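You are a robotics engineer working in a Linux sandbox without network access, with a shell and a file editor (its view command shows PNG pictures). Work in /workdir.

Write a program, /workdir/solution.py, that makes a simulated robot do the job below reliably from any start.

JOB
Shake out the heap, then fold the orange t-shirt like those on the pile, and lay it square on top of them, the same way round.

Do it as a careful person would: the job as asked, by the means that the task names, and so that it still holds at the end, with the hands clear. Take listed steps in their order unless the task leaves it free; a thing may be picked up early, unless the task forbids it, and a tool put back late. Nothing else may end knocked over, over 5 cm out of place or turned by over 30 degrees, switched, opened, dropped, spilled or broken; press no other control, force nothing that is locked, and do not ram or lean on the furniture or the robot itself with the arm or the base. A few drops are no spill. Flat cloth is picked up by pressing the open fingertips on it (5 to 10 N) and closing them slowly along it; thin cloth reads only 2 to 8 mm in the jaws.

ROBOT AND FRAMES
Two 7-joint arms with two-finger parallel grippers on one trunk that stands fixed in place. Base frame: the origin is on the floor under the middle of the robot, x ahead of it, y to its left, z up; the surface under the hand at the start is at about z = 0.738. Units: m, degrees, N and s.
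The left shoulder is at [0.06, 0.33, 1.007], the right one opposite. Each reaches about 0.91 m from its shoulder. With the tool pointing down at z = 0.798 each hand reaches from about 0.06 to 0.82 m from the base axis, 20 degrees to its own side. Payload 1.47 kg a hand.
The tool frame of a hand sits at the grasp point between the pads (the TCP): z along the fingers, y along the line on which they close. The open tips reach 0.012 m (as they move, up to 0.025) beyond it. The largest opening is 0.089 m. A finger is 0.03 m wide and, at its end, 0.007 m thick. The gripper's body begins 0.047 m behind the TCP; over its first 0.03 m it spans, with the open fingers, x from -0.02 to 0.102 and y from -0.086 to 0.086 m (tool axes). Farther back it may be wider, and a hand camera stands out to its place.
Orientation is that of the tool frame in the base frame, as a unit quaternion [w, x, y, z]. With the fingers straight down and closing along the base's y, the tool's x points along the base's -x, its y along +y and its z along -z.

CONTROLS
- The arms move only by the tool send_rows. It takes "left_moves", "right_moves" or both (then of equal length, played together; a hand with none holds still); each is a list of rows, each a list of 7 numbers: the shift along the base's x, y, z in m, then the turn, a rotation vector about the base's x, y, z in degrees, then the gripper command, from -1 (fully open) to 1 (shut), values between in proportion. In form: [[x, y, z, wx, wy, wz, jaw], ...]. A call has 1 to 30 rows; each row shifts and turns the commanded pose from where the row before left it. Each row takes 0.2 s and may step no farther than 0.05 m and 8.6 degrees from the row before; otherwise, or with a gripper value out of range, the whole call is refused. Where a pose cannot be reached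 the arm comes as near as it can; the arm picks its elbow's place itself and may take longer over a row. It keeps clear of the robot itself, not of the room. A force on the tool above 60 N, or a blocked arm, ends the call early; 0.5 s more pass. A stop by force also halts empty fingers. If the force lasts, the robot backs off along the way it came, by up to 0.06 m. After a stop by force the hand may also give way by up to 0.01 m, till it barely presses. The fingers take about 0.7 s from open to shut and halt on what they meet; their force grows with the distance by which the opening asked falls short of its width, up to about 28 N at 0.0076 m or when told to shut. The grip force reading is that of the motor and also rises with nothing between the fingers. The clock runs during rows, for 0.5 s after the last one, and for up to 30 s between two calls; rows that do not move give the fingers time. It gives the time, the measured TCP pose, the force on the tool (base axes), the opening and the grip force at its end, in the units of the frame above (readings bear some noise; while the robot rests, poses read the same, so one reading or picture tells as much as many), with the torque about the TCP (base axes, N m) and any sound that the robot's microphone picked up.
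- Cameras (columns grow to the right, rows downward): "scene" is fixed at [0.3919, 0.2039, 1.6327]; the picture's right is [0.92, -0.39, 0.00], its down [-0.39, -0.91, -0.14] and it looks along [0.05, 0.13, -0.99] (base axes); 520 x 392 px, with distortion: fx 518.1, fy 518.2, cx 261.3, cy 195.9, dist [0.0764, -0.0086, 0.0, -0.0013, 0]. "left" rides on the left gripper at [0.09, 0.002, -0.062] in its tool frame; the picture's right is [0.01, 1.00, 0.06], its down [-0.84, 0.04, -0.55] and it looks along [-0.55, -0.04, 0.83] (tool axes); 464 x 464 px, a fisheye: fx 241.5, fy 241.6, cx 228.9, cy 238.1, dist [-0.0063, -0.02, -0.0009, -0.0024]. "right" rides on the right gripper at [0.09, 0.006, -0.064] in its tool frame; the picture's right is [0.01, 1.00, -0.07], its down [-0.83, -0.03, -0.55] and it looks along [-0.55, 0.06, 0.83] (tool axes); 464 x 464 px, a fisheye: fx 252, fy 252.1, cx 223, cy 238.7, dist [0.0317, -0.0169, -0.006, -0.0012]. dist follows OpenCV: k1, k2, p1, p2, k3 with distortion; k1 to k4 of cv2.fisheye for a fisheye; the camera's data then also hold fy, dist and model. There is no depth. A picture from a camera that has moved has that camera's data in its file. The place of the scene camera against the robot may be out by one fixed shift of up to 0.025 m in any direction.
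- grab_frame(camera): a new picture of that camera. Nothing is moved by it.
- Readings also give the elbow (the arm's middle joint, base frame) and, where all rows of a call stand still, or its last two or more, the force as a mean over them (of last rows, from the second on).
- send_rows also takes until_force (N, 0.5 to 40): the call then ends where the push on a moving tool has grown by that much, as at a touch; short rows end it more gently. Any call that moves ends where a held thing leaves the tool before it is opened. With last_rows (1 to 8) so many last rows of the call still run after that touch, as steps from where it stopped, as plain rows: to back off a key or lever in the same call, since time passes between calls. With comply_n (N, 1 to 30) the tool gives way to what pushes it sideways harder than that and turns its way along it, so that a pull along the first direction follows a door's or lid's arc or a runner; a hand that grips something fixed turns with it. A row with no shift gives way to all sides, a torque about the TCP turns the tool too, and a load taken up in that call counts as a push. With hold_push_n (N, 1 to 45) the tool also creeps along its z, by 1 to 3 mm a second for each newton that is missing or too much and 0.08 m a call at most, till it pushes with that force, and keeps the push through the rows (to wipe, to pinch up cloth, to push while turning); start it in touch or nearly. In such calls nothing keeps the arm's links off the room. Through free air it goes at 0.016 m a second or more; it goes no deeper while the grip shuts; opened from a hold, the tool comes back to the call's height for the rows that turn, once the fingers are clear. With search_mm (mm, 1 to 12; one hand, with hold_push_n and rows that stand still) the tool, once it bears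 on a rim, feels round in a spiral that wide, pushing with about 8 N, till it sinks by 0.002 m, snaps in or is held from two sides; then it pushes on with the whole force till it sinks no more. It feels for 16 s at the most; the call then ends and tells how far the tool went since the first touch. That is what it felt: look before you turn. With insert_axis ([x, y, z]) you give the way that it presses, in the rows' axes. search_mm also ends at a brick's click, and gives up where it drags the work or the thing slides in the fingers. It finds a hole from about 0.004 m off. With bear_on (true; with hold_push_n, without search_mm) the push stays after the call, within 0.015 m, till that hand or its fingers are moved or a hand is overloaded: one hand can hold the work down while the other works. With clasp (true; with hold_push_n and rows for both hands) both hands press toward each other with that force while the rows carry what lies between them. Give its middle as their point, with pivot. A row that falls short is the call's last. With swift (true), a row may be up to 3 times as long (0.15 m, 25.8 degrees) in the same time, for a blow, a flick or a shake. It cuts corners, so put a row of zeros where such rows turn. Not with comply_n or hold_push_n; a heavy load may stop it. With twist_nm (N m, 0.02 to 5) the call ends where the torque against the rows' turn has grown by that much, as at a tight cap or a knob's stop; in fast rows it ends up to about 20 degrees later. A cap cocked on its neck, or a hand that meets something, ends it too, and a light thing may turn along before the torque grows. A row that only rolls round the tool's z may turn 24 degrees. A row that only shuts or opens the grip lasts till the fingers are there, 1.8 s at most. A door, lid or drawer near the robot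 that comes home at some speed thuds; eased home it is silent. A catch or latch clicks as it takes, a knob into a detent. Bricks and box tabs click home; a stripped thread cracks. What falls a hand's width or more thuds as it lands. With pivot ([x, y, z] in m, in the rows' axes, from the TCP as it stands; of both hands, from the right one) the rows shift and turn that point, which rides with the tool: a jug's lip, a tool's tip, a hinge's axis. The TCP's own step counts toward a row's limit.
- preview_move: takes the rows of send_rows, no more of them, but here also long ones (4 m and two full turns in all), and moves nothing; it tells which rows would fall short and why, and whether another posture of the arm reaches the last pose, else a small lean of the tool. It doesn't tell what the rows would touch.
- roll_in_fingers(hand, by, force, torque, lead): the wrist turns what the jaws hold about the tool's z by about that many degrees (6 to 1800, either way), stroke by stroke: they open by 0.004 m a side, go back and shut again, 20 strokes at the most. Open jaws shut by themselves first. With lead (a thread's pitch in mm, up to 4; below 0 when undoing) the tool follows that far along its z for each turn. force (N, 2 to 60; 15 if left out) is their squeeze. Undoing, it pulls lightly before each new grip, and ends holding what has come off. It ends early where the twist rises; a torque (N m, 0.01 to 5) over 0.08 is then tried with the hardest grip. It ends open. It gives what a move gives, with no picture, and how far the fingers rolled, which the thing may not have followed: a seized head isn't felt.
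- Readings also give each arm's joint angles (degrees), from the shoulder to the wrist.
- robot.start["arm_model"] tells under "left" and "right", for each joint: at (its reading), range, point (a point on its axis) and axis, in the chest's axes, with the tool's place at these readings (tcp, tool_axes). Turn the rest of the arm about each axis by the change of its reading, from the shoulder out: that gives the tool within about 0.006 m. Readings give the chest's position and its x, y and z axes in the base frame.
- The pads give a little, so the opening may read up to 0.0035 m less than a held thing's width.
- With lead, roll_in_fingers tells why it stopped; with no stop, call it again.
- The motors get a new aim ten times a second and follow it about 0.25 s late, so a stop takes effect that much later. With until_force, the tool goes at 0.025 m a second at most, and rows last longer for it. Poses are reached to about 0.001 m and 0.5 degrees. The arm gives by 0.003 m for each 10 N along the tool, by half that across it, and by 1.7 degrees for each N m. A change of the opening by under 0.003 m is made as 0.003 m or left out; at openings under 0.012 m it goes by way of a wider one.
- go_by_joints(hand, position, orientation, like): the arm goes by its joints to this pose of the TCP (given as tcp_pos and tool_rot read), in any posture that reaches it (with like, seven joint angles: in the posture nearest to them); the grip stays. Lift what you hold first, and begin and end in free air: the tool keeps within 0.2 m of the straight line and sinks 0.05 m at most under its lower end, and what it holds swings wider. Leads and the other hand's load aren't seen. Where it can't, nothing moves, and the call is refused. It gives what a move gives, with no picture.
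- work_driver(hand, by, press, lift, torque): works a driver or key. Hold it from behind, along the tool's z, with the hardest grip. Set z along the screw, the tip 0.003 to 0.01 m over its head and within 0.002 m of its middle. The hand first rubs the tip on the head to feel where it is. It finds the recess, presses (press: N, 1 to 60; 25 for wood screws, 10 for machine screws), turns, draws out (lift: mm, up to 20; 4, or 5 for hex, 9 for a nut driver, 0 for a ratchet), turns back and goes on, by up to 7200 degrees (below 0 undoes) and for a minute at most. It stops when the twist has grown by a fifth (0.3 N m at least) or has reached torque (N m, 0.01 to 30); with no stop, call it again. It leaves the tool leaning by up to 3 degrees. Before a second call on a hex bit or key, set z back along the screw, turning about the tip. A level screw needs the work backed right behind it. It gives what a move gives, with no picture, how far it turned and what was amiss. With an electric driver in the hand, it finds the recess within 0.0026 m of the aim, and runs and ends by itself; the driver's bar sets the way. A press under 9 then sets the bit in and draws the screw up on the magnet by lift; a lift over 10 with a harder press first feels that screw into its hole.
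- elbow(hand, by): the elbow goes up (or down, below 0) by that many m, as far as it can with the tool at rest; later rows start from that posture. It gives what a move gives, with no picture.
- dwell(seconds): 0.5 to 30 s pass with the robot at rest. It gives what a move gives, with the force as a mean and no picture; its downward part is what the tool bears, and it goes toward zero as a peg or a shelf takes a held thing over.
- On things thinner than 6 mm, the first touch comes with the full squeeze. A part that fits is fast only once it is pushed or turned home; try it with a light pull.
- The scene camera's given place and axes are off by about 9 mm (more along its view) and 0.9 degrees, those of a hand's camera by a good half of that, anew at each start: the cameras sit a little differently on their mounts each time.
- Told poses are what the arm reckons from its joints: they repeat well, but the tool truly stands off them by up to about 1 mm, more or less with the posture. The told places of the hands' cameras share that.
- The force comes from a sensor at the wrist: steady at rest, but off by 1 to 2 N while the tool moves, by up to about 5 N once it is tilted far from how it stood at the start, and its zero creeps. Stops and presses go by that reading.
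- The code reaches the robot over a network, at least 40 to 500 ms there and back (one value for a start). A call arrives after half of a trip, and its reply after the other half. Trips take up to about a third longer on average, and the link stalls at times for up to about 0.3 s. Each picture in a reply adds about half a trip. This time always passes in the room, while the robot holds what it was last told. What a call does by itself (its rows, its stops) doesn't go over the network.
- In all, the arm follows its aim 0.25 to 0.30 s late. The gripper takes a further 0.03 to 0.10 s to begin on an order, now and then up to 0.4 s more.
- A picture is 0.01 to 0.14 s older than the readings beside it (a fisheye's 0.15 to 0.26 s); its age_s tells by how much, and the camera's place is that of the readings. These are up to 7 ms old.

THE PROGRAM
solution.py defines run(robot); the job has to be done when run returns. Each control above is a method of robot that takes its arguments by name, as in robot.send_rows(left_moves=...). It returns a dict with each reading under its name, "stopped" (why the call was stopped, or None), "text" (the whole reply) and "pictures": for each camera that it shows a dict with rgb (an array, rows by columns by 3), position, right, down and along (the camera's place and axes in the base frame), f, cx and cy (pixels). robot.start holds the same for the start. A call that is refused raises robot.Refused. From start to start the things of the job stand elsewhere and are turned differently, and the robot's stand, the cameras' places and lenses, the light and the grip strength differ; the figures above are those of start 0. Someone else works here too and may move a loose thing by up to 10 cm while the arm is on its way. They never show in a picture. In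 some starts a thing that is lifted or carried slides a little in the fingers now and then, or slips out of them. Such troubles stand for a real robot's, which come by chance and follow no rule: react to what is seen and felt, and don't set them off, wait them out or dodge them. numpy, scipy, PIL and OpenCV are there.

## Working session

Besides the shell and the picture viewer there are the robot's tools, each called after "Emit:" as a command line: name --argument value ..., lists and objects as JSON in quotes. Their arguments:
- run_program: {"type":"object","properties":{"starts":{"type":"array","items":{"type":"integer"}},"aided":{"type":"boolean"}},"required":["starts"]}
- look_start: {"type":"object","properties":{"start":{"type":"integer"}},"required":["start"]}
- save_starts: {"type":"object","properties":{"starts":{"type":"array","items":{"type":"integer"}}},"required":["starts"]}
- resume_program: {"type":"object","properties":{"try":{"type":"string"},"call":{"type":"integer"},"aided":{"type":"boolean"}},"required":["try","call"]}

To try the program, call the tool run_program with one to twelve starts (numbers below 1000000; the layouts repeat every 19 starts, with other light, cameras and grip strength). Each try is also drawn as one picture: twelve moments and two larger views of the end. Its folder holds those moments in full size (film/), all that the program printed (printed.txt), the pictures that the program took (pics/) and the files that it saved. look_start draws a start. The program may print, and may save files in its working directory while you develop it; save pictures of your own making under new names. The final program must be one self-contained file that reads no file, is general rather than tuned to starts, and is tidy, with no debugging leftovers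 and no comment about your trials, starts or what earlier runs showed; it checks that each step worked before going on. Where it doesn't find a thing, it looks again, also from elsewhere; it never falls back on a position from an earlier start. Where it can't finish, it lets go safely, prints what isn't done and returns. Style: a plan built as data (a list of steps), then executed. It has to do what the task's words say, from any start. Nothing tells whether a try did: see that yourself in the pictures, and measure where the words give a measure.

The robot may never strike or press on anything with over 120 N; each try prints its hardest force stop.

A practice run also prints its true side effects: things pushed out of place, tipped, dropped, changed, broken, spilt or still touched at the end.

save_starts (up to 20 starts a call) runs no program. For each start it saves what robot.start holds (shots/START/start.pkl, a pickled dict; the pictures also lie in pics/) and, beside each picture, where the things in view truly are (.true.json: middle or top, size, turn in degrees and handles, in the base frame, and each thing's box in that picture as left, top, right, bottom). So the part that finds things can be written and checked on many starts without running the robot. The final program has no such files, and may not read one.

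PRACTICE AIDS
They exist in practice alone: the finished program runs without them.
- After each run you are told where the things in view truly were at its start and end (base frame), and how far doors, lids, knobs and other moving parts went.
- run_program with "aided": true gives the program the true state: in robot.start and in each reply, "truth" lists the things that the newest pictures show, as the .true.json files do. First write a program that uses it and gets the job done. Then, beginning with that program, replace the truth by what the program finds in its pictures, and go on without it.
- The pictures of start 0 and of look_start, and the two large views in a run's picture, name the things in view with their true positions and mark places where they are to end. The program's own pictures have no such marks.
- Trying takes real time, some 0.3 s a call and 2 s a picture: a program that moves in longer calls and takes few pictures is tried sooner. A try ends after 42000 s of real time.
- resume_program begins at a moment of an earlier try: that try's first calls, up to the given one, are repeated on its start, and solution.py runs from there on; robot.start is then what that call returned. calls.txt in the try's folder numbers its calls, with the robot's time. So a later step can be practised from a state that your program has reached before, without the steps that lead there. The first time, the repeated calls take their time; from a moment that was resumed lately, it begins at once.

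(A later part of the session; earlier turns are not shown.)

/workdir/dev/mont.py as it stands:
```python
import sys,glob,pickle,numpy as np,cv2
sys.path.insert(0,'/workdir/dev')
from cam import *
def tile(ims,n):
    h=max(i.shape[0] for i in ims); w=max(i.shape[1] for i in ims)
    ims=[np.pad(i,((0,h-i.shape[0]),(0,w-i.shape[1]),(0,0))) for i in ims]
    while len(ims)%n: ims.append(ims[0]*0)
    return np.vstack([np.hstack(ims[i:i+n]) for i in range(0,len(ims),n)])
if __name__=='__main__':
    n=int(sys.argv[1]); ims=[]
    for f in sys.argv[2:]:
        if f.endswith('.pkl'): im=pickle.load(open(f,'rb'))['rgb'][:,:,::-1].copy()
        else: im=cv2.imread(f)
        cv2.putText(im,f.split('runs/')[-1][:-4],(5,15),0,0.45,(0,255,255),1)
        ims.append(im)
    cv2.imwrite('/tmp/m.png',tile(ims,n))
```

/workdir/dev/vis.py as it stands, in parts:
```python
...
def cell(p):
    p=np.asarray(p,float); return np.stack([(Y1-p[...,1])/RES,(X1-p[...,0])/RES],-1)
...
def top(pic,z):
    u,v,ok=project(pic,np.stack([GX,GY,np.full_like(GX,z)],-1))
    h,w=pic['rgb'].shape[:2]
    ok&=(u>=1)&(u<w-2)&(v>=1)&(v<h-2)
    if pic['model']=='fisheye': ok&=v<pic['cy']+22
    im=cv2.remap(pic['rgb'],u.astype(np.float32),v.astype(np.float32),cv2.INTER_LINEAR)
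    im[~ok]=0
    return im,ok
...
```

Emit:
run_program --starts '[0,1,2,3,4,5,6,7,8,9,10,11]' --aided true

```text
start 0: the program ran to its end; ended at 108 s after 57 calls; force stops 0; side effects: none; picture: runs/004_start0/film.png
truly, at the start (base frame, m): orange t-shirt middle [0.524, 0.34, 0.77], its own corners (two of the hem, then the upper outer ends) [[0.446, 0.345, 0.74], [0.518, 0.346, 0.74], [0.562, 0.237, 0.739], [0.479, 0.423, 0.739]], the middle of its top edge [0.605, 0.308, 0.743], 21% lying open; folded orange t-shirt middle [0.486, 0.068, 0.768]; folded orange t-shirt middle [0.489, 0.075, 0.748]
truly, at the end (base frame, m): orange t-shirt middle [0.406, 0.266, 0.756], its own corners (two of the hem, then the upper outer ends) [[0.299, 0.224, 0.751], [0.403, 0.333, 0.74], [0.429, 0.193, 0.739], [0.408, 0.332, 0.773]], the middle of its top edge [0.503, 0.37, 0.74], 32% lying open; folded orange t-shirt middle [0.486, 0.068, 0.768]; folded orange t-shirt middle [0.489, 0.075, 0.748]

start 1: the program crashed; ended at 83 s after 39 calls; force stops 0; side effects: none; picture: runs/004_start1/film.png
truly, at the start (base frame, m): orange t-shirt middle [0.48, 0.391, 0.784], its own corners (two of the hem, then the upper outer ends) [[0.473, 0.347, 0.751], [0.453, 0.398, 0.751], [0.471, 0.507, 0.75], [0.537, 0.351, 0.75]], the middle of its top edge [0.481, 0.421, 0.806], 19% lying open; folded orange t-shirt middle [0.44, 0.143, 0.779]; folded orange t-shirt middle [0.445, 0.149, 0.759]
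truly, at the end (base frame, m): orange t-shirt middle [0.361, 0.555, 0.755], its own corners (two of the hem, then the upper outer ends) [[0.266, 0.798, 0.773], [0.433, 0.595, 0.763], [0.269, 0.296, 0.761], [0.504, 0.673, 0.75]], the middle of its top edge [0.48, 0.432, 0.751], 68% lying open; folded orange t-shirt middle [0.44, 0.143, 0.779]; folded orange t-shirt middle [0.445, 0.149, 0.759]
/workdir/dev/vis.py:43: RuntimeWarning: Mean of empty slice.
  def centre(m): return np.array([GX[m].mean(),GY[m].mean()])
  ret = ret.dtype.type(ret / rcount)
  r = _umath_linalg.det(a, signature=signature)
Traceback (most recent call last):
  File "solution.py", line 86, in run
    m=spread(*at(own[i]),*at(own[j]),0.41 if i>1 else 0.29,N%4,'top4')
  File "solution.py", line 53, in spread
    pinch('right',qr,dr); pinch('left',ql,dl)
    ~~~~~^^^^^^^^^^^^^^^
  File "solution.py", line 39, in pinch
    b.go('over',**{h:[W(P(q,zt+0.12),yaw,lean,0.04),W(P(q,zt+0.045))]},swift=True)
    ~~~~^^^^^^^^^^^^^^^^^^^^^^^^^^^^^^^^^^^^^^^^^^^^^^^^^^^^^^^^^^^^^^^^^^^^^^^^^^
  File "/workdir/dev/base.py", line 104, in go
    ps=[last[h]]+[tool_pose(h,cur[h]+(goal[h]-cur[h])*(i+1)/n) for i in range(n)]
                  ~~~~~~~~~^^^^^^^^^^^^^^^^^^^^^^^^^^^^^^^^^^^
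  File "/workdir/dev/base.py", line 39, in tool_pose
    return p,down(az+np.clip(g[3]-az,-165,165),lean,az)
             ~~~~^^^^^^^^^^^^^^^^^^^^^^^^^^^^^^^^^^^^^^
  File "/workdir/dev/base.py", line 16, in down
    R=Rot.from_matrix([[c,s,0],[s,-c,0],[0,0,-1]])
  File "scipy/spatial/transform/_rotation.pyx", line 1159, in scipy.spatial.transform._rotation.Rotation.from_matrix
numpy.linalg.LinAlgError: SVD did not converge

start 2: the program ran to its end; ended at 121 s after 59 calls; force stops 0; side effects: none; picture: runs/004_start2/film.png
truly, at the start (base frame, m): orange t-shirt middle [0.425, 0.317, 0.777], its own corners (two of the hem, then the upper outer ends) [[0.487, 0.31, 0.751], [0.462, 0.292, 0.751], [0.425, 0.234, 0.751], [0.423, 0.4, 0.751]], the middle of its top edge [0.373, 0.266, 0.764], 22% lying open; folded orange t-shirt middle [0.44, 0.075, 0.779]; folded orange t-shirt middle [0.442, 0.083, 0.759]
truly, at the end (base frame, m): orange t-shirt middle [0.468, 0.444, 0.762], its own corners (two of the hem, then the upper outer ends) [[0.535, 0.212, 0.775], [0.607, 0.467, 0.768], [0.26, 0.506, 0.766], [0.605, 0.538, 0.761]], the middle of its top edge [0.35, 0.538, 0.764], 42% lying open; folded orange t-shirt middle [0.44, 0.075, 0.779]; folded orange t-shirt middle [0.442, 0.083, 0.759]

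start 3: the program ran to its end; ended at 132 s after 59 calls; force stops 0; side effects: none; picture: runs/004_start3/film.png
truly, at the start (base frame, m): orange t-shirt middle [0.424, 0.315, 0.768], its own corners (two of the hem, then the upper outer ends) [[0.399, 0.257, 0.734], [0.407, 0.298, 0.734], [0.48, 0.309, 0.734], [0.466, 0.228, 0.734]], the middle of its top edge [0.431, 0.382, 0.734], 19% lying open; folded orange t-shirt middle [0.409, 0.03, 0.762]; folded orange t-shirt middle [0.414, 0.036, 0.743]
truly, at the end (base frame, m): orange t-shirt middle [0.439, 0.418, 0.75], its own corners (two of the hem, then the upper outer ends) [[0.214, 0.393, 0.739], [0.395, 0.413, 0.734], [0.622, 0.397, 0.777], [0.277, 0.45, 0.739]], the middle of its top edge [0.526, 0.478, 0.734], 31% lying open; folded orange t-shirt middle [0.409, 0.03, 0.762]; folded orange t-shirt middle [0.414, 0.036, 0.743]

start 4: the program crashed; ended at 87 s after 38 calls; force stops 0; side effects: none; picture: runs/004_start4/film.png
truly, at the start (base frame, m): orange t-shirt middle [0.437, 0.426, 0.769], its own corners (two of the hem, then the upper outer ends) [[0.447, 0.373, 0.74], [0.42, 0.418, 0.74], [0.44, 0.478, 0.739], [0.518, 0.372, 0.739]], the middle of its top edge [0.443, 0.486, 0.764], 19% lying open; folded orange t-shirt middle [0.418, 0.063, 0.768]; folded orange t-shirt middle [0.422, 0.07, 0.748]
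truly, at the end (base frame, m): orange t-shirt middle [0.376, 0.522, 0.743], its own corners (two of the hem, then the upper outer ends) [[0.271, 0.793, 0.743], [0.459, 0.56, 0.754], [0.27, 0.261, 0.747], [0.571, 0.646, 0.746]], the middle of its top edge [0.494, 0.396, 0.74], 69% lying open; folded orange t-shirt middle [0.418, 0.063, 0.768]; folded orange t-shirt middle [0.422, 0.07, 0.748]
/workdir/dev/vis.py:43: RuntimeWarning: Mean of empty slice.
  def centre(m): return np.array([GX[m].mean(),GY[m].mean()])
  ret = ret.dtype.type(ret / rcount)
  r = _umath_linalg.det(a, signature=signature)
Traceback (most recent call last):
  File "solution.py", line 86, in run
    m=spread(*at(own[i]),*at(own[j]),0.41 if i>1 else 0.29,N%4,'top4')
  File "solution.py", line 53, in spread
    pinch('right',qr,dr); pinch('left',ql,dl)
    ~~~~~^^^^^^^^^^^^^^^
  File "solution.py", line 39, in pinch
    b.go('over',**{h:[W(P(q,zt+0.12),yaw,lean,0.04),W(P(q,zt+0.045))]},swift=True)
    ~~~~^^^^^^^^^^^^^^^^^^^^^^^^^^^^^^^^^^^^^^^^^^^^^^^^^^^^^^^^^^^^^^^^^^^^^^^^^^
  File "/workdir/dev/base.py", line 104, in go
    ps=[last[h]]+[tool_pose(h,cur[h]+(goal[h]-cur[h])*(i+1)/n) for i in range(n)]
                  ~~~~~~~~~^^^^^^^^^^^^^^^^^^^^^^^^^^^^^^^^^^^
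  File "/workdir/dev/base.py", line 39, in tool_pose
    return p,down(az+np.clip(g[3]-az,-165,165),lean,az)
             ~~~~^^^^^^^^^^^^^^^^^^^^^^^^^^^^^^^^^^^^^^
  File "/workdir/dev/base.py", line 16, in down
    R=Rot.from_matrix([[c,s,0],[s,-c,0],[0,0,-1]])
  File "scipy/spatial/transform/_rotation.pyx", line 1159, in scipy.spatial.transform._rotation.Rotation.from_matrix
numpy.linalg.LinAlgError: SVD did not converge

start 5: the program crashed; ended at 80 s after 39 calls; force stops 0; side effects: none; picture: runs/004_start5/film.png
truly, at the start (base frame, m): orange t-shirt middle [0.474, 0.322, 0.775], its own corners (two of the hem, then the upper outer ends) [[0.482, 0.288, 0.741], [0.505, 0.311, 0.741], [0.534, 0.381, 0.74], [0.551, 0.248, 0.744]], the middle of its top edge [0.456, 0.385, 0.745], 17% lying open; folded orange t-shirt middle [0.401, -0.004, 0.769]; folded orange t-shirt middle [0.406, 0.003, 0.749]
truly, at the end (base frame, m): orange t-shirt middle [0.36, 0.503, 0.744], its own corners (two of the hem, then the upper outer ends) [[0.425, 0.536, 0.742], [0.277, 0.741, 0.741], [0.515, 0.613, 0.74], [0.255, 0.246, 0.749]], the middle of its top edge [0.479, 0.372, 0.741], 66% lying open; folded orange t-shirt middle [0.401, -0.004, 0.769]; folded orange t-shirt middle [0.406, 0.003, 0.749]
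/workdir/dev/vis.py:43: RuntimeWarning: Mean of empty slice.
  def centre(m): return np.array([GX[m].mean(),GY[m].mean()])
  ret = ret.dtype.type(ret / rcount)
  r = _umath_linalg.det(a, signature=signature)
Traceback (most recent call last):
  File "solution.py", line 86, in run
    m=spread(*at(own[i]),*at(own[j]),0.41 if i>1 else 0.29,N%4,'top4')
  File "solution.py", line 53, in spread
    pinch('right',qr,dr); pinch('left',ql,dl)
    ~~~~~^^^^^^^^^^^^^^^
  File "solution.py", line 39, in pinch
    b.go('over',**{h:[W(P(q,zt+0.12),yaw,lean,0.04),W(P(q,zt+0.045))]},swift=True)
    ~~~~^^^^^^^^^^^^^^^^^^^^^^^^^^^^^^^^^^^^^^^^^^^^^^^^^^^^^^^^^^^^^^^^^^^^^^^^^^
  File "/workdir/dev/base.py", line 104, in go
    ps=[last[h]]+[tool_pose(h,cur[h]+(goal[h]-cur[h])*(i+1)/n) for i in range(n)]
                  ~~~~~~~~~^^^^^^^^^^^^^^^^^^^^^^^^^^^^^^^^^^^
  File "/workdir/dev/base.py", line 39, in tool_pose
    return p,down(az+np.clip(g[3]-az,-165,165),lean,az)
             ~~~~^^^^^^^^^^^^^^^^^^^^^^^^^^^^^^^^^^^^^^
  File "/workdir/dev/base.py", line 16, in down
    R=Rot.from_matrix([[c,s,0],[s,-c,0],[0,0,-1]])
  File "scipy/spatial/transform/_rotation.pyx", line 1159, in scipy.spatial.transform._rotation.Rotation.from_matrix
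numpy.linalg.LinAlgError: SVD did not converge

start 6: the program ran to its end; ended at 121 s after 59 calls; force stops 2, the hardest at 74 N; side effects: none; picture: runs/004_start6/film.png
truly, at the start (base frame, m): orange t-shirt middle [0.537, 0.315, 0.775], its own corners (two of the hem, then the upper outer ends) [[0.586, 0.234, 0.744], [0.558, 0.271, 0.744], [0.558, 0.392, 0.743], [0.588, 0.269, 0.773]], the middle of its top edge [0.53, 0.364, 0.759], 17% lying open; folded orange t-shirt middle [0.588, 0.031, 0.772]; folded orange t-shirt middle [0.588, 0.039, 0.752]
truly, at the end (base frame, m): orange t-shirt middle [0.506, 0.18, 0.777], its own corners (two of the hem, then the upper outer ends) [[0.479, 0.235, 0.744], [0.556, 0.217, 0.744], [0.525, 0.344, 0.75], [0.588, 0.02, 0.785]], the middle of its top edge [0.485, 0.141, 0.781], 29% lying open; folded orange t-shirt middle [0.588, 0.031, 0.772]; folded orange t-shirt middle [0.588, 0.039, 0.752]

start 7: the program ran to its end; ended at 119 s after 59 calls; force stops 0; side effects: none; picture: runs/004_start7/film.png
truly, at the start (base frame, m): orange t-shirt middle [0.449, 0.378, 0.774], its own corners (two of the hem, then the upper outer ends) [[0.528, 0.385, 0.743], [0.456, 0.374, 0.743], [0.397, 0.475, 0.743], [0.505, 0.303, 0.743]], the middle of its top edge [0.365, 0.398, 0.747], 20% lying open; folded orange t-shirt middle [0.47, -0.006, 0.772]; folded orange t-shirt middle [0.476, 0.0, 0.752]
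truly, at the end (base frame, m): orange t-shirt middle [0.466, 0.425, 0.758], its own corners (two of the hem, then the upper outer ends) [[0.251, 0.384, 0.745], [0.43, 0.44, 0.743], [0.737, 0.477, 0.749], [0.307, 0.379, 0.746]], the middle of its top edge [0.509, 0.424, 0.744], 30% lying open; folded orange t-shirt middle [0.47, -0.006, 0.772]; folded orange t-shirt middle [0.476, 0.0, 0.752]

start 8: the program crashed; ended at 88 s after 38 calls; force stops 0; side effects: none; picture: runs/004_start8/film.png
truly, at the start (base frame, m): orange t-shirt middle [0.486, 0.363, 0.772], its own corners (two of the hem, then the upper outer ends) [[0.56, 0.378, 0.745], [0.492, 0.387, 0.745], [0.406, 0.407, 0.789], [0.538, 0.294, 0.744]], the middle of its top edge [0.397, 0.407, 0.749], 19% lying open; folded orange t-shirt middle [0.492, 0.043, 0.773]; folded orange t-shirt middle [0.499, 0.047, 0.753]
truly, at the end (base frame, m): orange t-shirt middle [0.361, 0.469, 0.755], its own corners (two of the hem, then the upper outer ends) [[0.318, 0.222, 0.763], [0.501, 0.343, 0.747], [0.381, 0.674, 0.75], [0.508, 0.489, 0.746]], the middle of its top edge [0.292, 0.617, 0.783], 51% lying open; folded orange t-shirt middle [0.492, 0.043, 0.773]; folded orange t-shirt middle [0.499, 0.047, 0.753]
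/workdir/dev/vis.py:43: RuntimeWarning: Mean of empty slice.
  def centre(m): return np.array([GX[m].mean(),GY[m].mean()])
  ret = ret.dtype.type(ret / rcount)
  r = _umath_linalg.det(a, signature=signature)
Traceback (most recent call last):
  File "solution.py", line 86, in run
    m=spread(*at(own[i]),*at(own[j]),0.41 if i>1 else 0.29,N%4,'top4')
  File "solution.py", line 53, in spread
    pinch('right',qr,dr); pinch('left',ql,dl)
    ~~~~~^^^^^^^^^^^^^^^
  File "solution.py", line 39, in pinch
    b.go('over',**{h:[W(P(q,zt+0.12),yaw,lean,0.04),W(P(q,zt+0.045))]},swift=True)
    ~~~~^^^^^^^^^^^^^^^^^^^^^^^^^^^^^^^^^^^^^^^^^^^^^^^^^^^^^^^^^^^^^^^^^^^^^^^^^^
  File "/workdir/dev/base.py", line 104, in go
    ps=[last[h]]+[tool_pose(h,cur[h]+(goal[h]-cur[h])*(i+1)/n) for i in range(n)]
                  ~~~~~~~~~^^^^^^^^^^^^^^^^^^^^^^^^^^^^^^^^^^^
  File "/workdir/dev/base.py", line 39, in tool_pose
    return p,down(az+np.clip(g[3]-az,-165,165),lean,az)
             ~~~~^^^^^^^^^^^^^^^^^^^^^^^^^^^^^^^^^^^^^^
  File "/workdir/dev/base.py", line 16, in down
    R=Rot.from_matrix([[c,s,0],[s,-c,0],[0,0,-1]])
  File "scipy/spatial/transform/_rotation.pyx", line 1159, in scipy.spatial.transform._rotation.Rotation.from_matrix
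numpy.linalg.LinAlgError: SVD did not converge

start 9: the program crashed; ended at 91 s after 39 calls; force stops 0; side effects: none; picture: runs/004_start9/film.png
truly, at the start (base frame, m): orange t-shirt middle [0.486, 0.336, 0.774], its own corners (two of the hem, then the upper outer ends) [[0.565, 0.334, 0.743], [0.493, 0.331, 0.743], [0.446, 0.439, 0.743], [0.534, 0.255, 0.743]], the middle of its top edge [0.405, 0.366, 0.747], 20% lying open; folded orange t-shirt middle [0.439, 0.03, 0.771]; folded orange t-shirt middle [0.446, 0.034, 0.752]
truly, at the end (base frame, m): orange t-shirt middle [0.358, 0.513, 0.75], its own corners (two of the hem, then the upper outer ends) [[0.334, 0.282, 0.765], [0.447, 0.447, 0.761], [0.268, 0.745, 0.748], [0.427, 0.432, 0.743]], the middle of its top edge [0.429, 0.65, 0.744], 58% lying open; folded orange t-shirt middle [0.439, 0.03, 0.771]; folded orange t-shirt middle [0.446, 0.034, 0.752]
/workdir/dev/vis.py:43: RuntimeWarning: Mean of empty slice.
  def centre(m): return np.array([GX[m].mean(),GY[m].mean()])
  ret = ret.dtype.type(ret / rcount)
  r = _umath_linalg.det(a, signature=signature)
Traceback (most recent call last):
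  File "solution.py", line 86, in run
    m=spread(*at(own[i]),*at(own[j]),0.41 if i>1 else 0.29,N%4,'top4')
  File "solution.py", line 53, in spread
    pinch('right',qr,dr); pinch('left',ql,dl)
    ~~~~~^^^^^^^^^^^^^^^
  File "solution.py", line 39, in pinch
    b.go('over',**{h:[W(P(q,zt+0.12),yaw,lean,0.04),W(P(q,zt+0.045))]},swift=True)
    ~~~~^^^^^^^^^^^^^^^^^^^^^^^^^^^^^^^^^^^^^^^^^^^^^^^^^^^^^^^^^^^^^^^^^^^^^^^^^^
  File "/workdir/dev/base.py", line 104, in go
    ps=[last[h]]+[tool_pose(h,cur[h]+(goal[h]-cur[h])*(i+1)/n) for i in range(n)]
                  ~~~~~~~~~^^^^^^^^^^^^^^^^^^^^^^^^^^^^^^^^^^^
  File "/workdir/dev/base.py", line 39, in tool_pose
    return p,down(az+np.clip(g[3]-az,-165,165),lean,az)
             ~~~~^^^^^^^^^^^^^^^^^^^^^^^^^^^^^^^^^^^^^^
  File "/workdir/dev/base.py", line 16, in down
    R=Rot.from_matrix([[c,s,0],[s,-c,0],[0,0,-1]])
  File "scipy/spatial/transform/_rotation.pyx", line 1159, in scipy.spatial.transform._rotation.Rotation.from_matrix
numpy.linalg.LinAlgError: SVD did not converge

start 10: the program crashed; ended at 104 s after 44 calls; force stops 0; side effects: shop tee is still touched; picture: runs/004_start10/film.png
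truly, at the start (base frame, m): orange t-shirt middle [0.502, 0.372, 0.773], its own corners (two of the hem, then the upper outer ends) [[0.423, 0.371, 0.743], [0.495, 0.377, 0.743], [0.545, 0.271, 0.742], [0.452, 0.451, 0.742]], the middle of its top edge [0.584, 0.345, 0.746], 21% lying open; folded orange t-shirt middle [0.398, 0.067, 0.771]; folded orange t-shirt middle [0.401, 0.075, 0.751]
truly, at the end (base frame, m): orange t-shirt middle [0.356, 0.49, 0.744], its own corners (two of the hem, then the upper outer ends) [[0.498, 0.292, 0.746], [0.512, 0.522, 0.743], [0.249, 0.591, 0.712], [0.517, 0.534, 0.758]], the middle of its top edge [0.277, 0.632, 0.75], 43% lying open; folded orange t-shirt middle [0.401, 0.075, 0.751]; folded orange t-shirt middle [0.398, 0.067, 0.771]
/workdir/dev/vis.py:43: RuntimeWarning: Mean of empty slice.
  def centre(m): return np.array([GX[m].mean(),GY[m].mean()])
  ret = ret.dtype.type(ret / rcount)
  r = _umath_linalg.det(a, signature=signature)
Traceback (most recent call last):
  File "solution.py", line 86, in run
    m=spread(*at(own[i]),*at(own[j]),0.41 if i>1 else 0.29,N%4,'top4')
  File "solution.py", line 53, in spread
    pinch('right',qr,dr); pinch('left',ql,dl)
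                          ~~~~~^^^^^^^^^^^^^^
  File "solution.py", line 39, in pinch
    b.go('over',**{h:[W(P(q,zt+0.12),yaw,lean,0.04),W(P(q,zt+0.045))]},swift=True)
    ~~~~^^^^^^^^^^^^^^^^^^^^^^^^^^^^^^^^^^^^^^^^^^^^^^^^^^^^^^^^^^^^^^^^^^^^^^^^^^
  File "/workdir/dev/base.py", line 104, in go
    ps=[last[h]]+[tool_pose(h,cur[h]+(goal[h]-cur[h])*(i+1)/n) for i in range(n)]
                  ~~~~~~~~~^^^^^^^^^^^^^^^^^^^^^^^^^^^^^^^^^^^
  File "/workdir/dev/base.py", line 39, in tool_pose
    return p,down(az+np.clip(g[3]-az,-165,165),lean,az)
             ~~~~^^^^^^^^^^^^^^^^^^^^^^^^^^^^^^^^^^^^^^
  File "/workdir/dev/base.py", line 16, in down
    R=Rot.from_matrix([[c,s,0],[s,-c,0],[0,0,-1]])
  File "scipy/spatial/transform/_rotation.pyx", line 1159, in scipy.spatial.transform._rotation.Rotation.from_matrix
numpy.linalg.LinAlgError: SVD did not converge

start 11: the program crashed; ended at 91 s after 39 calls; force stops 0; side effects: none; picture: runs/004_start11/film.png
truly, at the start (base frame, m): orange t-shirt middle [0.446, 0.392, 0.782], its own corners (two of the hem, then the upper outer ends) [[0.507, 0.387, 0.751], [0.458, 0.381, 0.751], [0.395, 0.421, 0.75], [0.504, 0.309, 0.75]], the middle of its top edge [0.397, 0.373, 0.751], 18% lying open; folded orange t-shirt middle [0.504, 0.153, 0.779]; folded orange t-shirt middle [0.509, 0.159, 0.759]
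truly, at the end (base frame, m): orange t-shirt middle [0.507, 0.441, 0.765], its own corners (two of the hem, then the upper outer ends) [[0.34, 0.375, 0.751], [0.604, 0.529, 0.75], [0.744, 0.532, 0.76], [0.321, 0.332, 0.757]], the middle of its top edge [0.499, 0.492, 0.757], 29% lying open; folded orange t-shirt middle [0.504, 0.152, 0.779]; folded orange t-shirt middle [0.509, 0.159, 0.759]
/workdir/dev/vis.py:43: RuntimeWarning: Mean of empty slice.
  def centre(m): return np.array([GX[m].mean(),GY[m].mean()])
  ret = ret.dtype.type(ret / rcount)
  r = _umath_linalg.det(a, signature=signature)
Traceback (most recent call last):
  File "solution.py", line 86, in run
    m=spread(*at(own[i]),*at(own[j]),0.41 if i>1 else 0.29,N%4,'top4')
  File "solution.py", line 53, in spread
    pinch('right',qr,dr); pinch('left',ql,dl)
    ~~~~~^^^^^^^^^^^^^^^
  File "solution.py", line 39, in pinch
    b.go('over',**{h:[W(P(q,zt+0.12),yaw,lean,0.04),W(P(q,zt+0.045))]},swift=True)
    ~~~~^^^^^^^^^^^^^^^^^^^^^^^^^^^^^^^^^^^^^^^^^^^^^^^^^^^^^^^^^^^^^^^^^^^^^^^^^^
  File "/workdir/dev/base.py", line 104, in go
    ps=[last[h]]+[tool_pose(h,cur[h]+(goal[h]-cur[h])*(i+1)/n) for i in range(n)]
                  ~~~~~~~~~^^^^^^^^^^^^^^^^^^^^^^^^^^^^^^^^^^^
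  File "/workdir/dev/base.py", line 39, in tool_pose
    return p,down(az+np.clip(g[3]-az,-165,165),lean,az)
             ~~~~^^^^^^^^^^^^^^^^^^^^^^^^^^^^^^^^^^^^^^
  File "/workdir/dev/base.py", line 16, in down
    R=Rot.from_matrix([[c,s,0],[s,-c,0],[0,0,-1]])
  File "scipy/spatial/transform/_rotation.pyx", line 1159, in scipy.spatial.transform._rotation.Rotation.from_matrix
numpy.linalg.LinAlgError: SVD did not converge
```

```bash
cd /workdir && for s in 0 1 2 3 4 5 6 7 8 9 10 11; do echo $s $(head -1 runs/004_start$s/log.txt) $(stat -c %Y runs/004_start$s/log.txt) $(grep ^span runs/004_start$s/log.txt | cut -c1-10); done
cat > dev/tops.py <<'EOF'
import sys,glob,pickle,numpy as np,cv2
sys.path.insert(0,'/workdir/dev')
import vis
from mont import tile
def shirt(p):
    for t in p.get('truth') or []:
        if t['name']=='orange t-shirt': return t
def draw(f,box=(0.85,0.15,0.95,0.1)):
    p=pickle.load(open(f,'rb')); t=shirt(p)
    z=min(c[2] for c in t['own_corners'] if c[2]>0.73)+0.003 if t else 0.747
    im=vis.top(p,min(z,0.755))[0][:,:,::-1].copy()
    if t:
        for c,n in zip(t['own_corners']+[t['neck']],['h0','h1','s2','s3','n']):
            q=tuple(int(v) for v in vis.cell(c[:2])); cv2.circle(im,q,2,(255,255,0),-1); cv2.putText(im,n,(q[0]+3,q[1]-3),0,0.4,(255,255,0),1)
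    a=vis.cell([box[0],box[2]]).astype(int); b=vis.cell([box[1],box[3]]).astype(int)
    im=im[a[1]:b[1],a[0]:b[0]].copy()
    cv2.putText(im,f.split('runs/')[-1][:-4]+(' %.2f'%t['lies_open'] if t and 'lies_open' in t else ''),(5,15),0,0.45,(0,255,255),1)
    return im
if __name__=='__main__':
    cv2.imwrite('/tmp/m.png',tile([draw(f) for f in sys.argv[2:]],int(sys.argv[1])))
EOF
python3 dev/tops.py 4 $(for s in 0 1 2 3 4 5 6 7 8 9 10 11; do ls runs/004_start$s/*top3.pkl; done); cp /tmp/m.png /tmp/m3.png;  python3 dev/tops.py 4 $(for s in 0 1 2 3 4 5 6 7 8 9 10 11; do ls runs/004_start$s/*top2.pkl; done); tail -22 runs/004_start4/log.txt | cut -c1-250
```

```text
0 wall 1799031910.1675704 1799033602 span 0.479 span 0.356
1 wall 1799031987.4478734 1799033208 span 0.524
2 wall 1799031955.5507205 1799033893 span 0.420 span 0.354
3 wall 1799031911.2781072 1799033802 span 0.492 span 0.352
4 wall 1799031968.2913322 1799033145 span 0.536
5 wall 1799031909.9189827 1799033007 span 0.495
6 wall 1799031975.6644924 1799033698 span 0.451 span 0.218
7 wall 1799031993.1636167 1799033734 span 0.493 span 0.444
8 wall 1799031921.7206504 1799033185 span 0.421
9 wall 1799031993.1178834 1799033269 span 0.489
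10 wall 1799031910.492623 1799033443 span 0.447
11 wall 1799031910.6089869 1799033265 span 0.472
grab_frame right pinch real 3
pinch left [0.495 0.745] lean 0.0
send_rows over real 35 t=59.1 stop= l:[0.4948, 0.745, 0.8071] F[0.1, 0.2, 0.0] w0.0399 q[-43, 36, -1, 94, 0, 50, 15]
send_rows near real 21 t=60.1 stop= l:[0.4952, 0.744, 0.776] F[0.1, -0.1, -0.2] w0.0399 q[-45, 38, 1, 96, -1, 46, 16]
send_rows touch real 40 t=61.7 stop=stopped in row 4 (left hand): the force on the tool changed by as much l:[0.4951, 0.7442, 0.7624] F[-0.3, -0.4, 0.9] w0.0399 q[-44, 40, 1, 96, 0, 44, 16]
send_rows pinch real 155 t=68.7 stop= l:[0.4962, 0.7454, 0.7629] F[-2.0, -0.6, 5.8] w0.004 q[-44, 40, 0, 95, -1, 44, 16]
grab_frame left pinch real 3
send_rows lift2 real 46 t=71.1 stop= l:[0.4297, 0.6822, 1.1173] F[-0.2, -0.2, -0.1] w0.004 q[-40, 7, -4, 84, 0, 89, 46] r:[0.429, 0.2406, 1.1187] F[-0.4, 0.0, 0.7] w0.0017 q[54, 18, 4, 81, -2, 52, -32]
send_rows stretch real 95 t=77.0 stop= l:[0.4305, 0.7918, 1.1187] F[-0.2, -0.9, -0.1] w0.004 q[-46, 26, -8, 58, 4, 94, 37]
span 0.5362011792440214
   TRUTH stretched open 0.13 own [[0.43, 0.809, 1.096], [0.449, 0.554, 0.945], [0.429, 0.256, 1.128], [0.435, 0.631, 0.826]] neck [0.434, 0.395, 0.907] top 1.138
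send_rows shake real 23 t=78.4 stop= l:[0.4305, 0.7757, 1.1195] F[-1.0, -1.7, 0.2] w0.004 q[-47, 24, -4, 60, 2, 95, 39] r:[0.431, 0.2415, 1.1407] F[-0.1, 0.2, 9.0] w0.0017 q[56, 17, 1, 79, 0, 52, -33]
   TRUTH shaken open 0.19 own [[0.43, 0.792, 1.099], [0.463, 0.545, 0.943], [0.43, 0.257, 1.151], [0.488, 0.572, 0.85]] neck [0.442, 0.372, 0.93] top 1.16
grab_frame right held real 3
grab_frame scene held real 3
send_rows lay2 real 64 t=82.4 stop= l:[0.2787, 0.7758, 0.7806] F[0.1, -0.3, 0.1] w0.004 q[-57, 22, -7, 123, 5, 36, 23] r:[0.284, 0.2391, 0.7672] F[3.3, -2.3, 12.5] w0.0023 q[67, 34, 1, 120, -3, -2, -20]
send_rows release real 18 t=84.6 stop= l:[0.2794, 0.7765, 0.8712] F[-0.2, 0.1, -0.2] w0.0502 q[-56, 12, -8, 119, 2, 49, 24] r:[0.2798, 0.2079, 0.8531] F[-0.2, -0.1, 0.8] w0.0495 q[67, 17, 0, 128, 0, 7, -23]
send_rows view real 2 t=86.9 stop= l:[0.4394, 0.5806, 1.2] F[-1.0, -0.2, 0.7] w0.0888 q[-36, -13, 2, 97, 0, 81, -19] r:[0.3595, 0.1001, 1.0493] F[-0.5, -0.2, 1.3] w0.0888 q[59, -14, -4, 132, -2, 26, -4]
grab_frame left top3 real 1
   TRUTH top3 open 0.69 own [[0.271, 0.793, 0.743], [0.459, 0.56, 0.754], [0.27, 0.261, 0.747], [0.571, 0.646, 0.746]] neck [0.494, 0.396, 0.74] top 0.76
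second 2 3
pinch right [nan nan] lean 0.0
```

View /tmp/m.png

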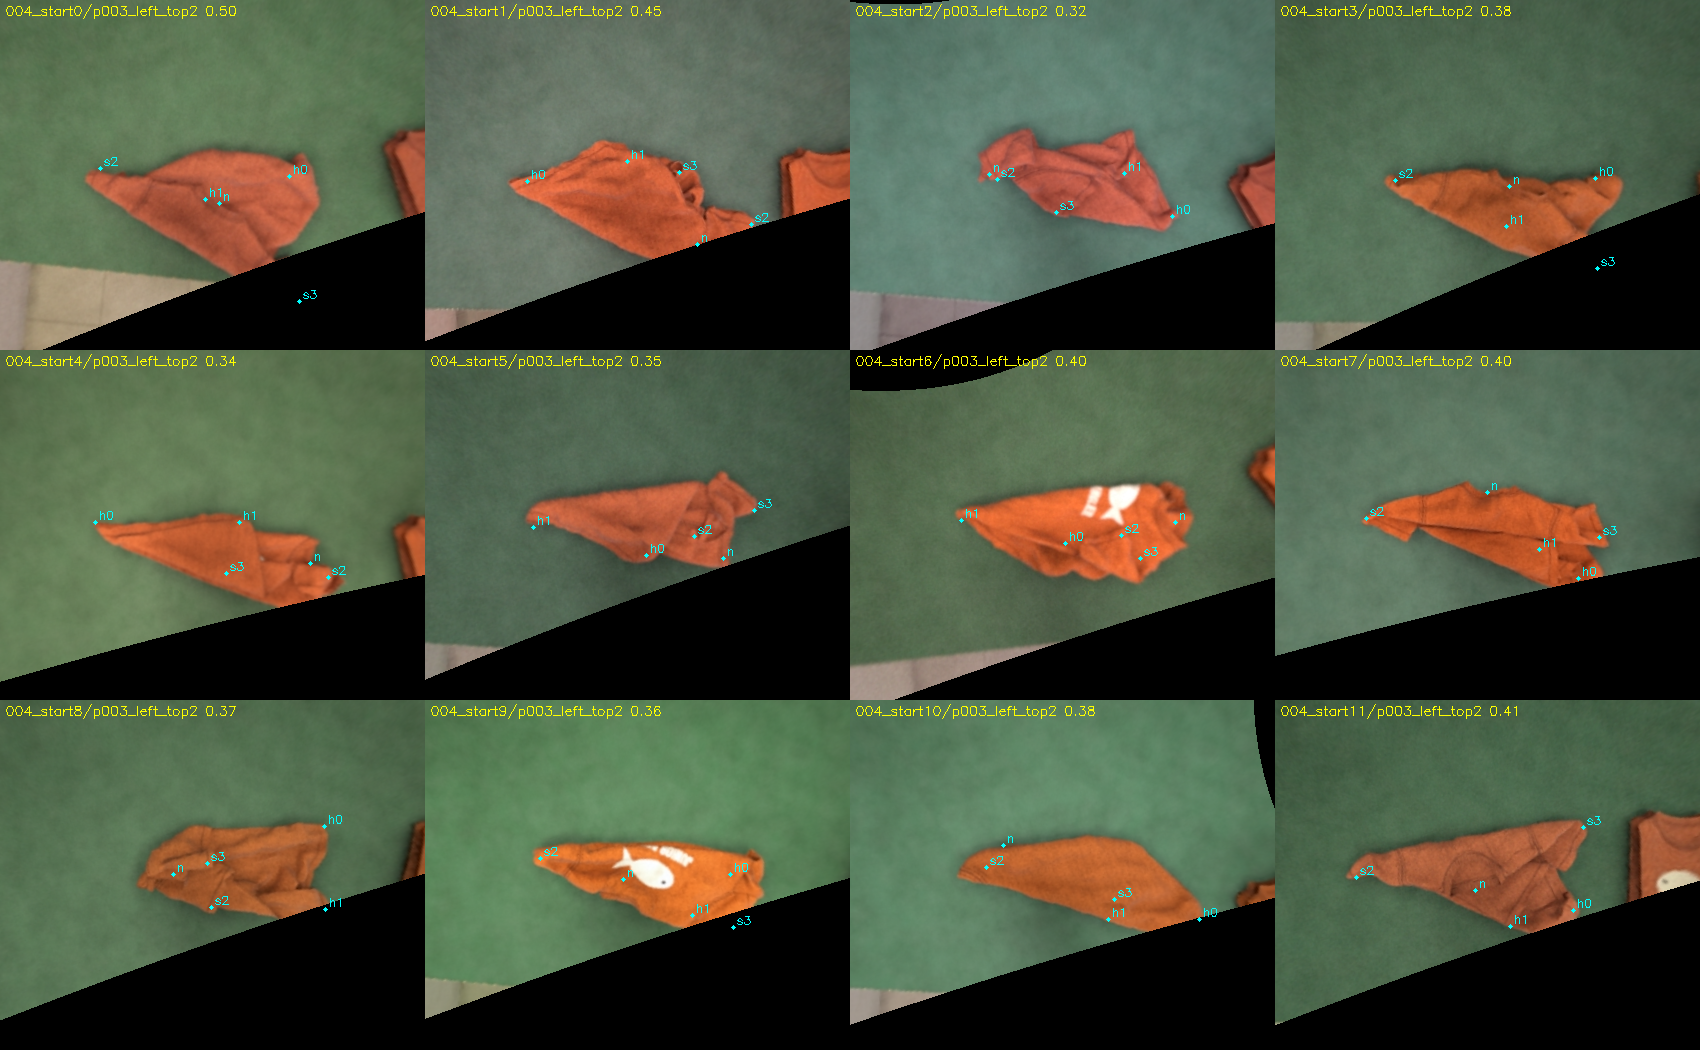

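View /tmp/m3.png

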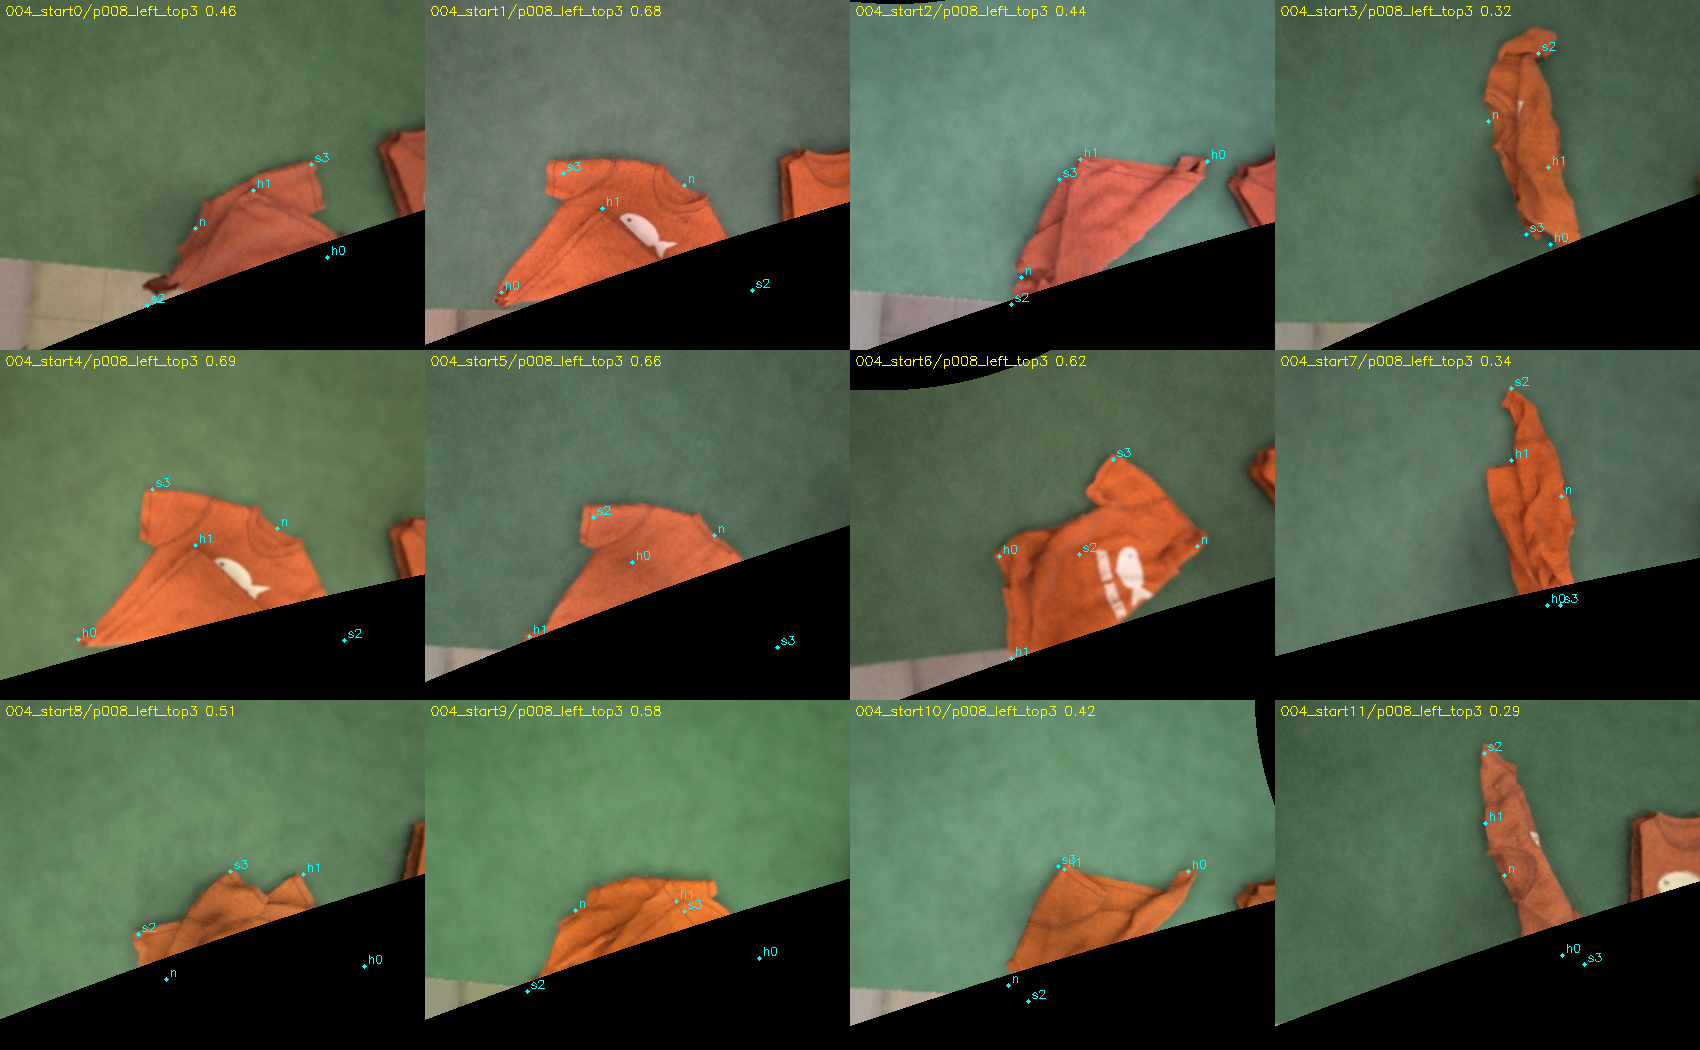

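```bash
cd /workdir && for s in 1 7; do grep -E "stretch|shake|fling|flung|drag|lift2" runs/004_start$s/log.txt | head -8 | sed -e 's/stopped in row/S/; s/: the force on the tool changed by as much//' | cut -c1-260; done; grep -h "send_rows pinch" runs/004_start*/log.txt | awk '{print $4, $(NF-7)}' | tr '\n' ';'; echo; grep -h "stop=[a-z]" runs/004_start*/log.txt | grep -v "changed by" | cut -c1-200; grep -h "\['" runs/004_start*/log.txt | sed 's/.*\[.\([a-z]\)/\1/' | cut -c1-250 | head
python3 dev/mont.py 4 runs/004_start{1,4,7}/p00{4,5,6,7}*.pkl
```

```text
send_rows lift2 real 48 t=66.3 stop= l:[0.2914, 0.7331, 1.129] F[-0.2, -0.4, -0.1] w0.0024 q[-49, -2, -10, 92, 0, 89, 30] r:[0.29, 0.3024, 1.1333] F[0.0, 0.0, -0.3] w0.004 q[64, 17, 8, 80, -3, 53, -18]
send_rows stretch real 105 t=71.3 stop= l:[0.2915, 0.8426, 1.1286] F[-0.5, -3.1, -0.5] w0.0024 q[-56, 21, -14, 63, 6, 96, 21]
   TRUTH stretched open 0.14 own [[0.293, 0.825, 1.116], [0.318, 0.615, 0.982], [0.295, 0.303, 1.103], [0.304, 0.679, 0.836]] neck [0.29, 0.452, 0.918] top 1.146
send_rows shake real 45 t=73.0 stop= l:[0.2907, 0.827, 1.1342] F[0.1, -1.6, -1.4] w0.0024 q[-57, 17, -11, 68, 3, 95, 23] r:[0.2902, 0.3035, 1.1334] F[0.4, 0.2, -2.1] w0.004 q[65, 17, 6, 80, -2, 53, -18]
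   TRUTH shaken open 0.15 own [[0.292, 0.809, 1.122], [0.332, 0.609, 0.97], [0.295, 0.303, 1.104], [0.309, 0.682, 0.828]] neck [0.285, 0.442, 0.906] top 1.144
send_rows fling real 47 t=75.5 stop= l:[0.5083, 0.8263, 0.8146] F[-0.4, -1.1, -0.2] w0.0024 q[-44, 49, -7, 70, 6, 61, 39] r:[0.5102, 0.3017, 0.8133] F[0.1, 1.2, -0.3] w0.004 q[53, 54, 2, 74, -2, 22, -35]
   TRUTH flung open 0.37 own [[0.51, 0.808, 0.802], [0.645, 0.613, 0.757], [0.519, 0.299, 0.785], [0.507, 0.675, 0.75]] neck [0.618, 0.44, 0.751] top 0.826
send_rows drag real 50 t=78.0 stop= l:[0.2797, 0.8286, 0.7889] F[-0.1, -1.6, 0.3] w0.0024 q[-58, 28, -9, 111, 6, 41, 20] r:[0.2823, 0.3027, 0.7895] F[0.3, 1.0, -0.8] w0.004 q[71, 38, 0, 107, -2, 4, -18]
send_rows lift2 real 81 t=70.7 stop= l:[0.726, 0.1953, 1.1222] F[0.2, -0.4, -0.3] w0.0049 q[-3, 30, 24, 59, -13, 73, 27] r:[0.3062, 0.1225, 1.1263] F[0.1, 0.9, -0.9] w0.0027 q[63, -15, -1, 118, 0, 47, 52]
send_rows stretch real 86 t=75.2 stop=S 10 (left hand): the force on the tool changed by as muc l:[0.81, 0.209, 1.1221] F[-3.0, -0.8, -0.3] w0.0049 q[-4, 35, 22, 60, -16, 51, 26]
   TRUTH stretched open 0.18 own [[0.424, 0.141, 0.8], [0.71, 0.203, 0.795], [0.827, 0.208, 1.119], [0.312, 0.127, 1.115]] neck [0.581, 0.124, 1.073] top 1.124
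send_rows shake real 32 t=76.7 stop= l:[0.7929, 0.2077, 1.1372] F[-1.5, -1.7, 5.0] w0.0049 q[-3, 33, 20, 60, -14, 55, 26] r:[0.3039, 0.1229, 1.1302] F[2.6, 1.6, -0.5] w0.0027 q[60, -15, 2, 118, 0, 47, 51]
   TRUTH shaken open 0.17 own [[0.435, 0.179, 0.802], [0.664, 0.157, 0.812], [0.81, 0.207, 1.135], [0.306, 0.128, 1.119]] neck [0.567, 0.137, 1.06] top 1.136
send_rows fling real 83 t=81.4 stop= l:[0.7423, 0.4836, 0.9655] F[-1.6, -0.4, -0.1] w0.0049 q[-42, 80, 111, 55, -99, 105, 22] r:[0.258, 0.398, 1.0532] F[1.2, 1.2, -1.1] w0.0027 q[72, 35, 4, 67, -3, 47, 67] ['right hand out of reach, approached as far as the ar
   TRUTH flung open 0.23 own [[0.339, 0.405, 0.744], [0.627, 0.477, 0.751], [0.757, 0.484, 0.955], [0.259, 0.404, 1.043]] neck [0.502, 0.412, 0.935] top 1.05
send_rows drag real 18 t=82.4 stop= l:[0.7459, 0.4643, 0.9389] F[-1.7, -0.1, 0.2] w0.0049 q[-42, 82, 109, 56, -98, 103, 24] r:[0.2597, 0.3926, 1.0428] F[1.5, 0.9, -1.5] w0.0027 q[72, 33, 4, 71, -3, 44, 66] ['right hand out of reach, approached as far as the ar
43 w0.0036;53 w0.004;82 w0.0036;73 w0.0052;51 w0.0;148 w0.0064;50 w0.004;166 w0.0024;219 w0.0025;225 w0.0031;62 w0.0065;45 w0.0019;50 w0.0035;240 w0.0032;73 w0.0035;56 w0.0071;155 w0.0037;113 w0.0099;120 w0.0075;59 w0.0027;56 w0.0036;36 w0.0015;154 w0.0044;134 57,;91 56,;56 w0.004;145 w0.0017;155 w0.004;44 w0.006;53 w0.0064;60 w0.0072;136 w0.0032;99 w0.0019;129 w0.0032;89 w0.0059;76 w0.0032;50 w0.0035;49 w0.0027;162 w0.0067;57 w0.0065;64 w0.0051;56 w0.0075;209 w0.004;84 w0.0044;119 w0.0033;230 w0.0024;64 w0.004;
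send_rows shake real 49 t=79.3 stop=stopped in row 4 (left hand): the arm was blocked; the commanded pose  l:[0.7696, 0.2735, 1.1683] F[-0.4, -0.9, -2.0] w0.0035 q[-1, 27, 9, 60, -6, 62, 17] r:[0.304,
send_rows release real 21 t=87.1 stop=stopped in row 3 (left hand): the arm was blocked (arm near the other  l:[0.7448, 0.4647, 0.9403] F[0.3, -0.3, -0.6] w0.0496 q[-42, 82, 108, 56, -96, 103, 24] r:[
send_rows lift2 real 53 t=112.1 stop=stopped in row 6 (left hand): the force on the tool passed its limit a l:[0.1961, 0.3994, 1.1122] F[5.3, -20.1, 4.6] w0.0032 q[-4, -64, -11, 136, -7, 106, -57] r:[
send_rows view real 18 t=121.0 stop=stopped in row 3 (left hand): the force on the tool passed its limit a l:[0.4121, 0.467, 1.0027] F[0.1, -2.5, 0.0] w0.0888 q[-8, -24, -12, 135, -5, 62, -43] r:[0.44
stops so far: 1']
right hand out of reach, approached as far as the arm can: row 3 (row 3: the arm would meet the other arm; short by 0.044 m and 7.0 degrees)', 'stops so far: 1']
right hand out of reach, approached as far as the arm can: row 3 (row 3: the arm would meet the other arm; short by 0.042 m and 2.0 degrees)', 'stops so far: 1']
stops so far: 1']
stops so far: 1']
right hand out of reach, approached as far as the arm can: row 3 (row 3: the arm would meet the other arm; short by 0.095 m and 1.0 degrees)']
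right hand out of reach, approached as far as the arm can: row 1 (row 1: the arm would meet the other arm; short by 0.03 m and 0.0 degrees)']
the left upper arm leant on something, up to 4 N', 'stops so far: 1']
stops so far: 1']
stops so far: 1']
```

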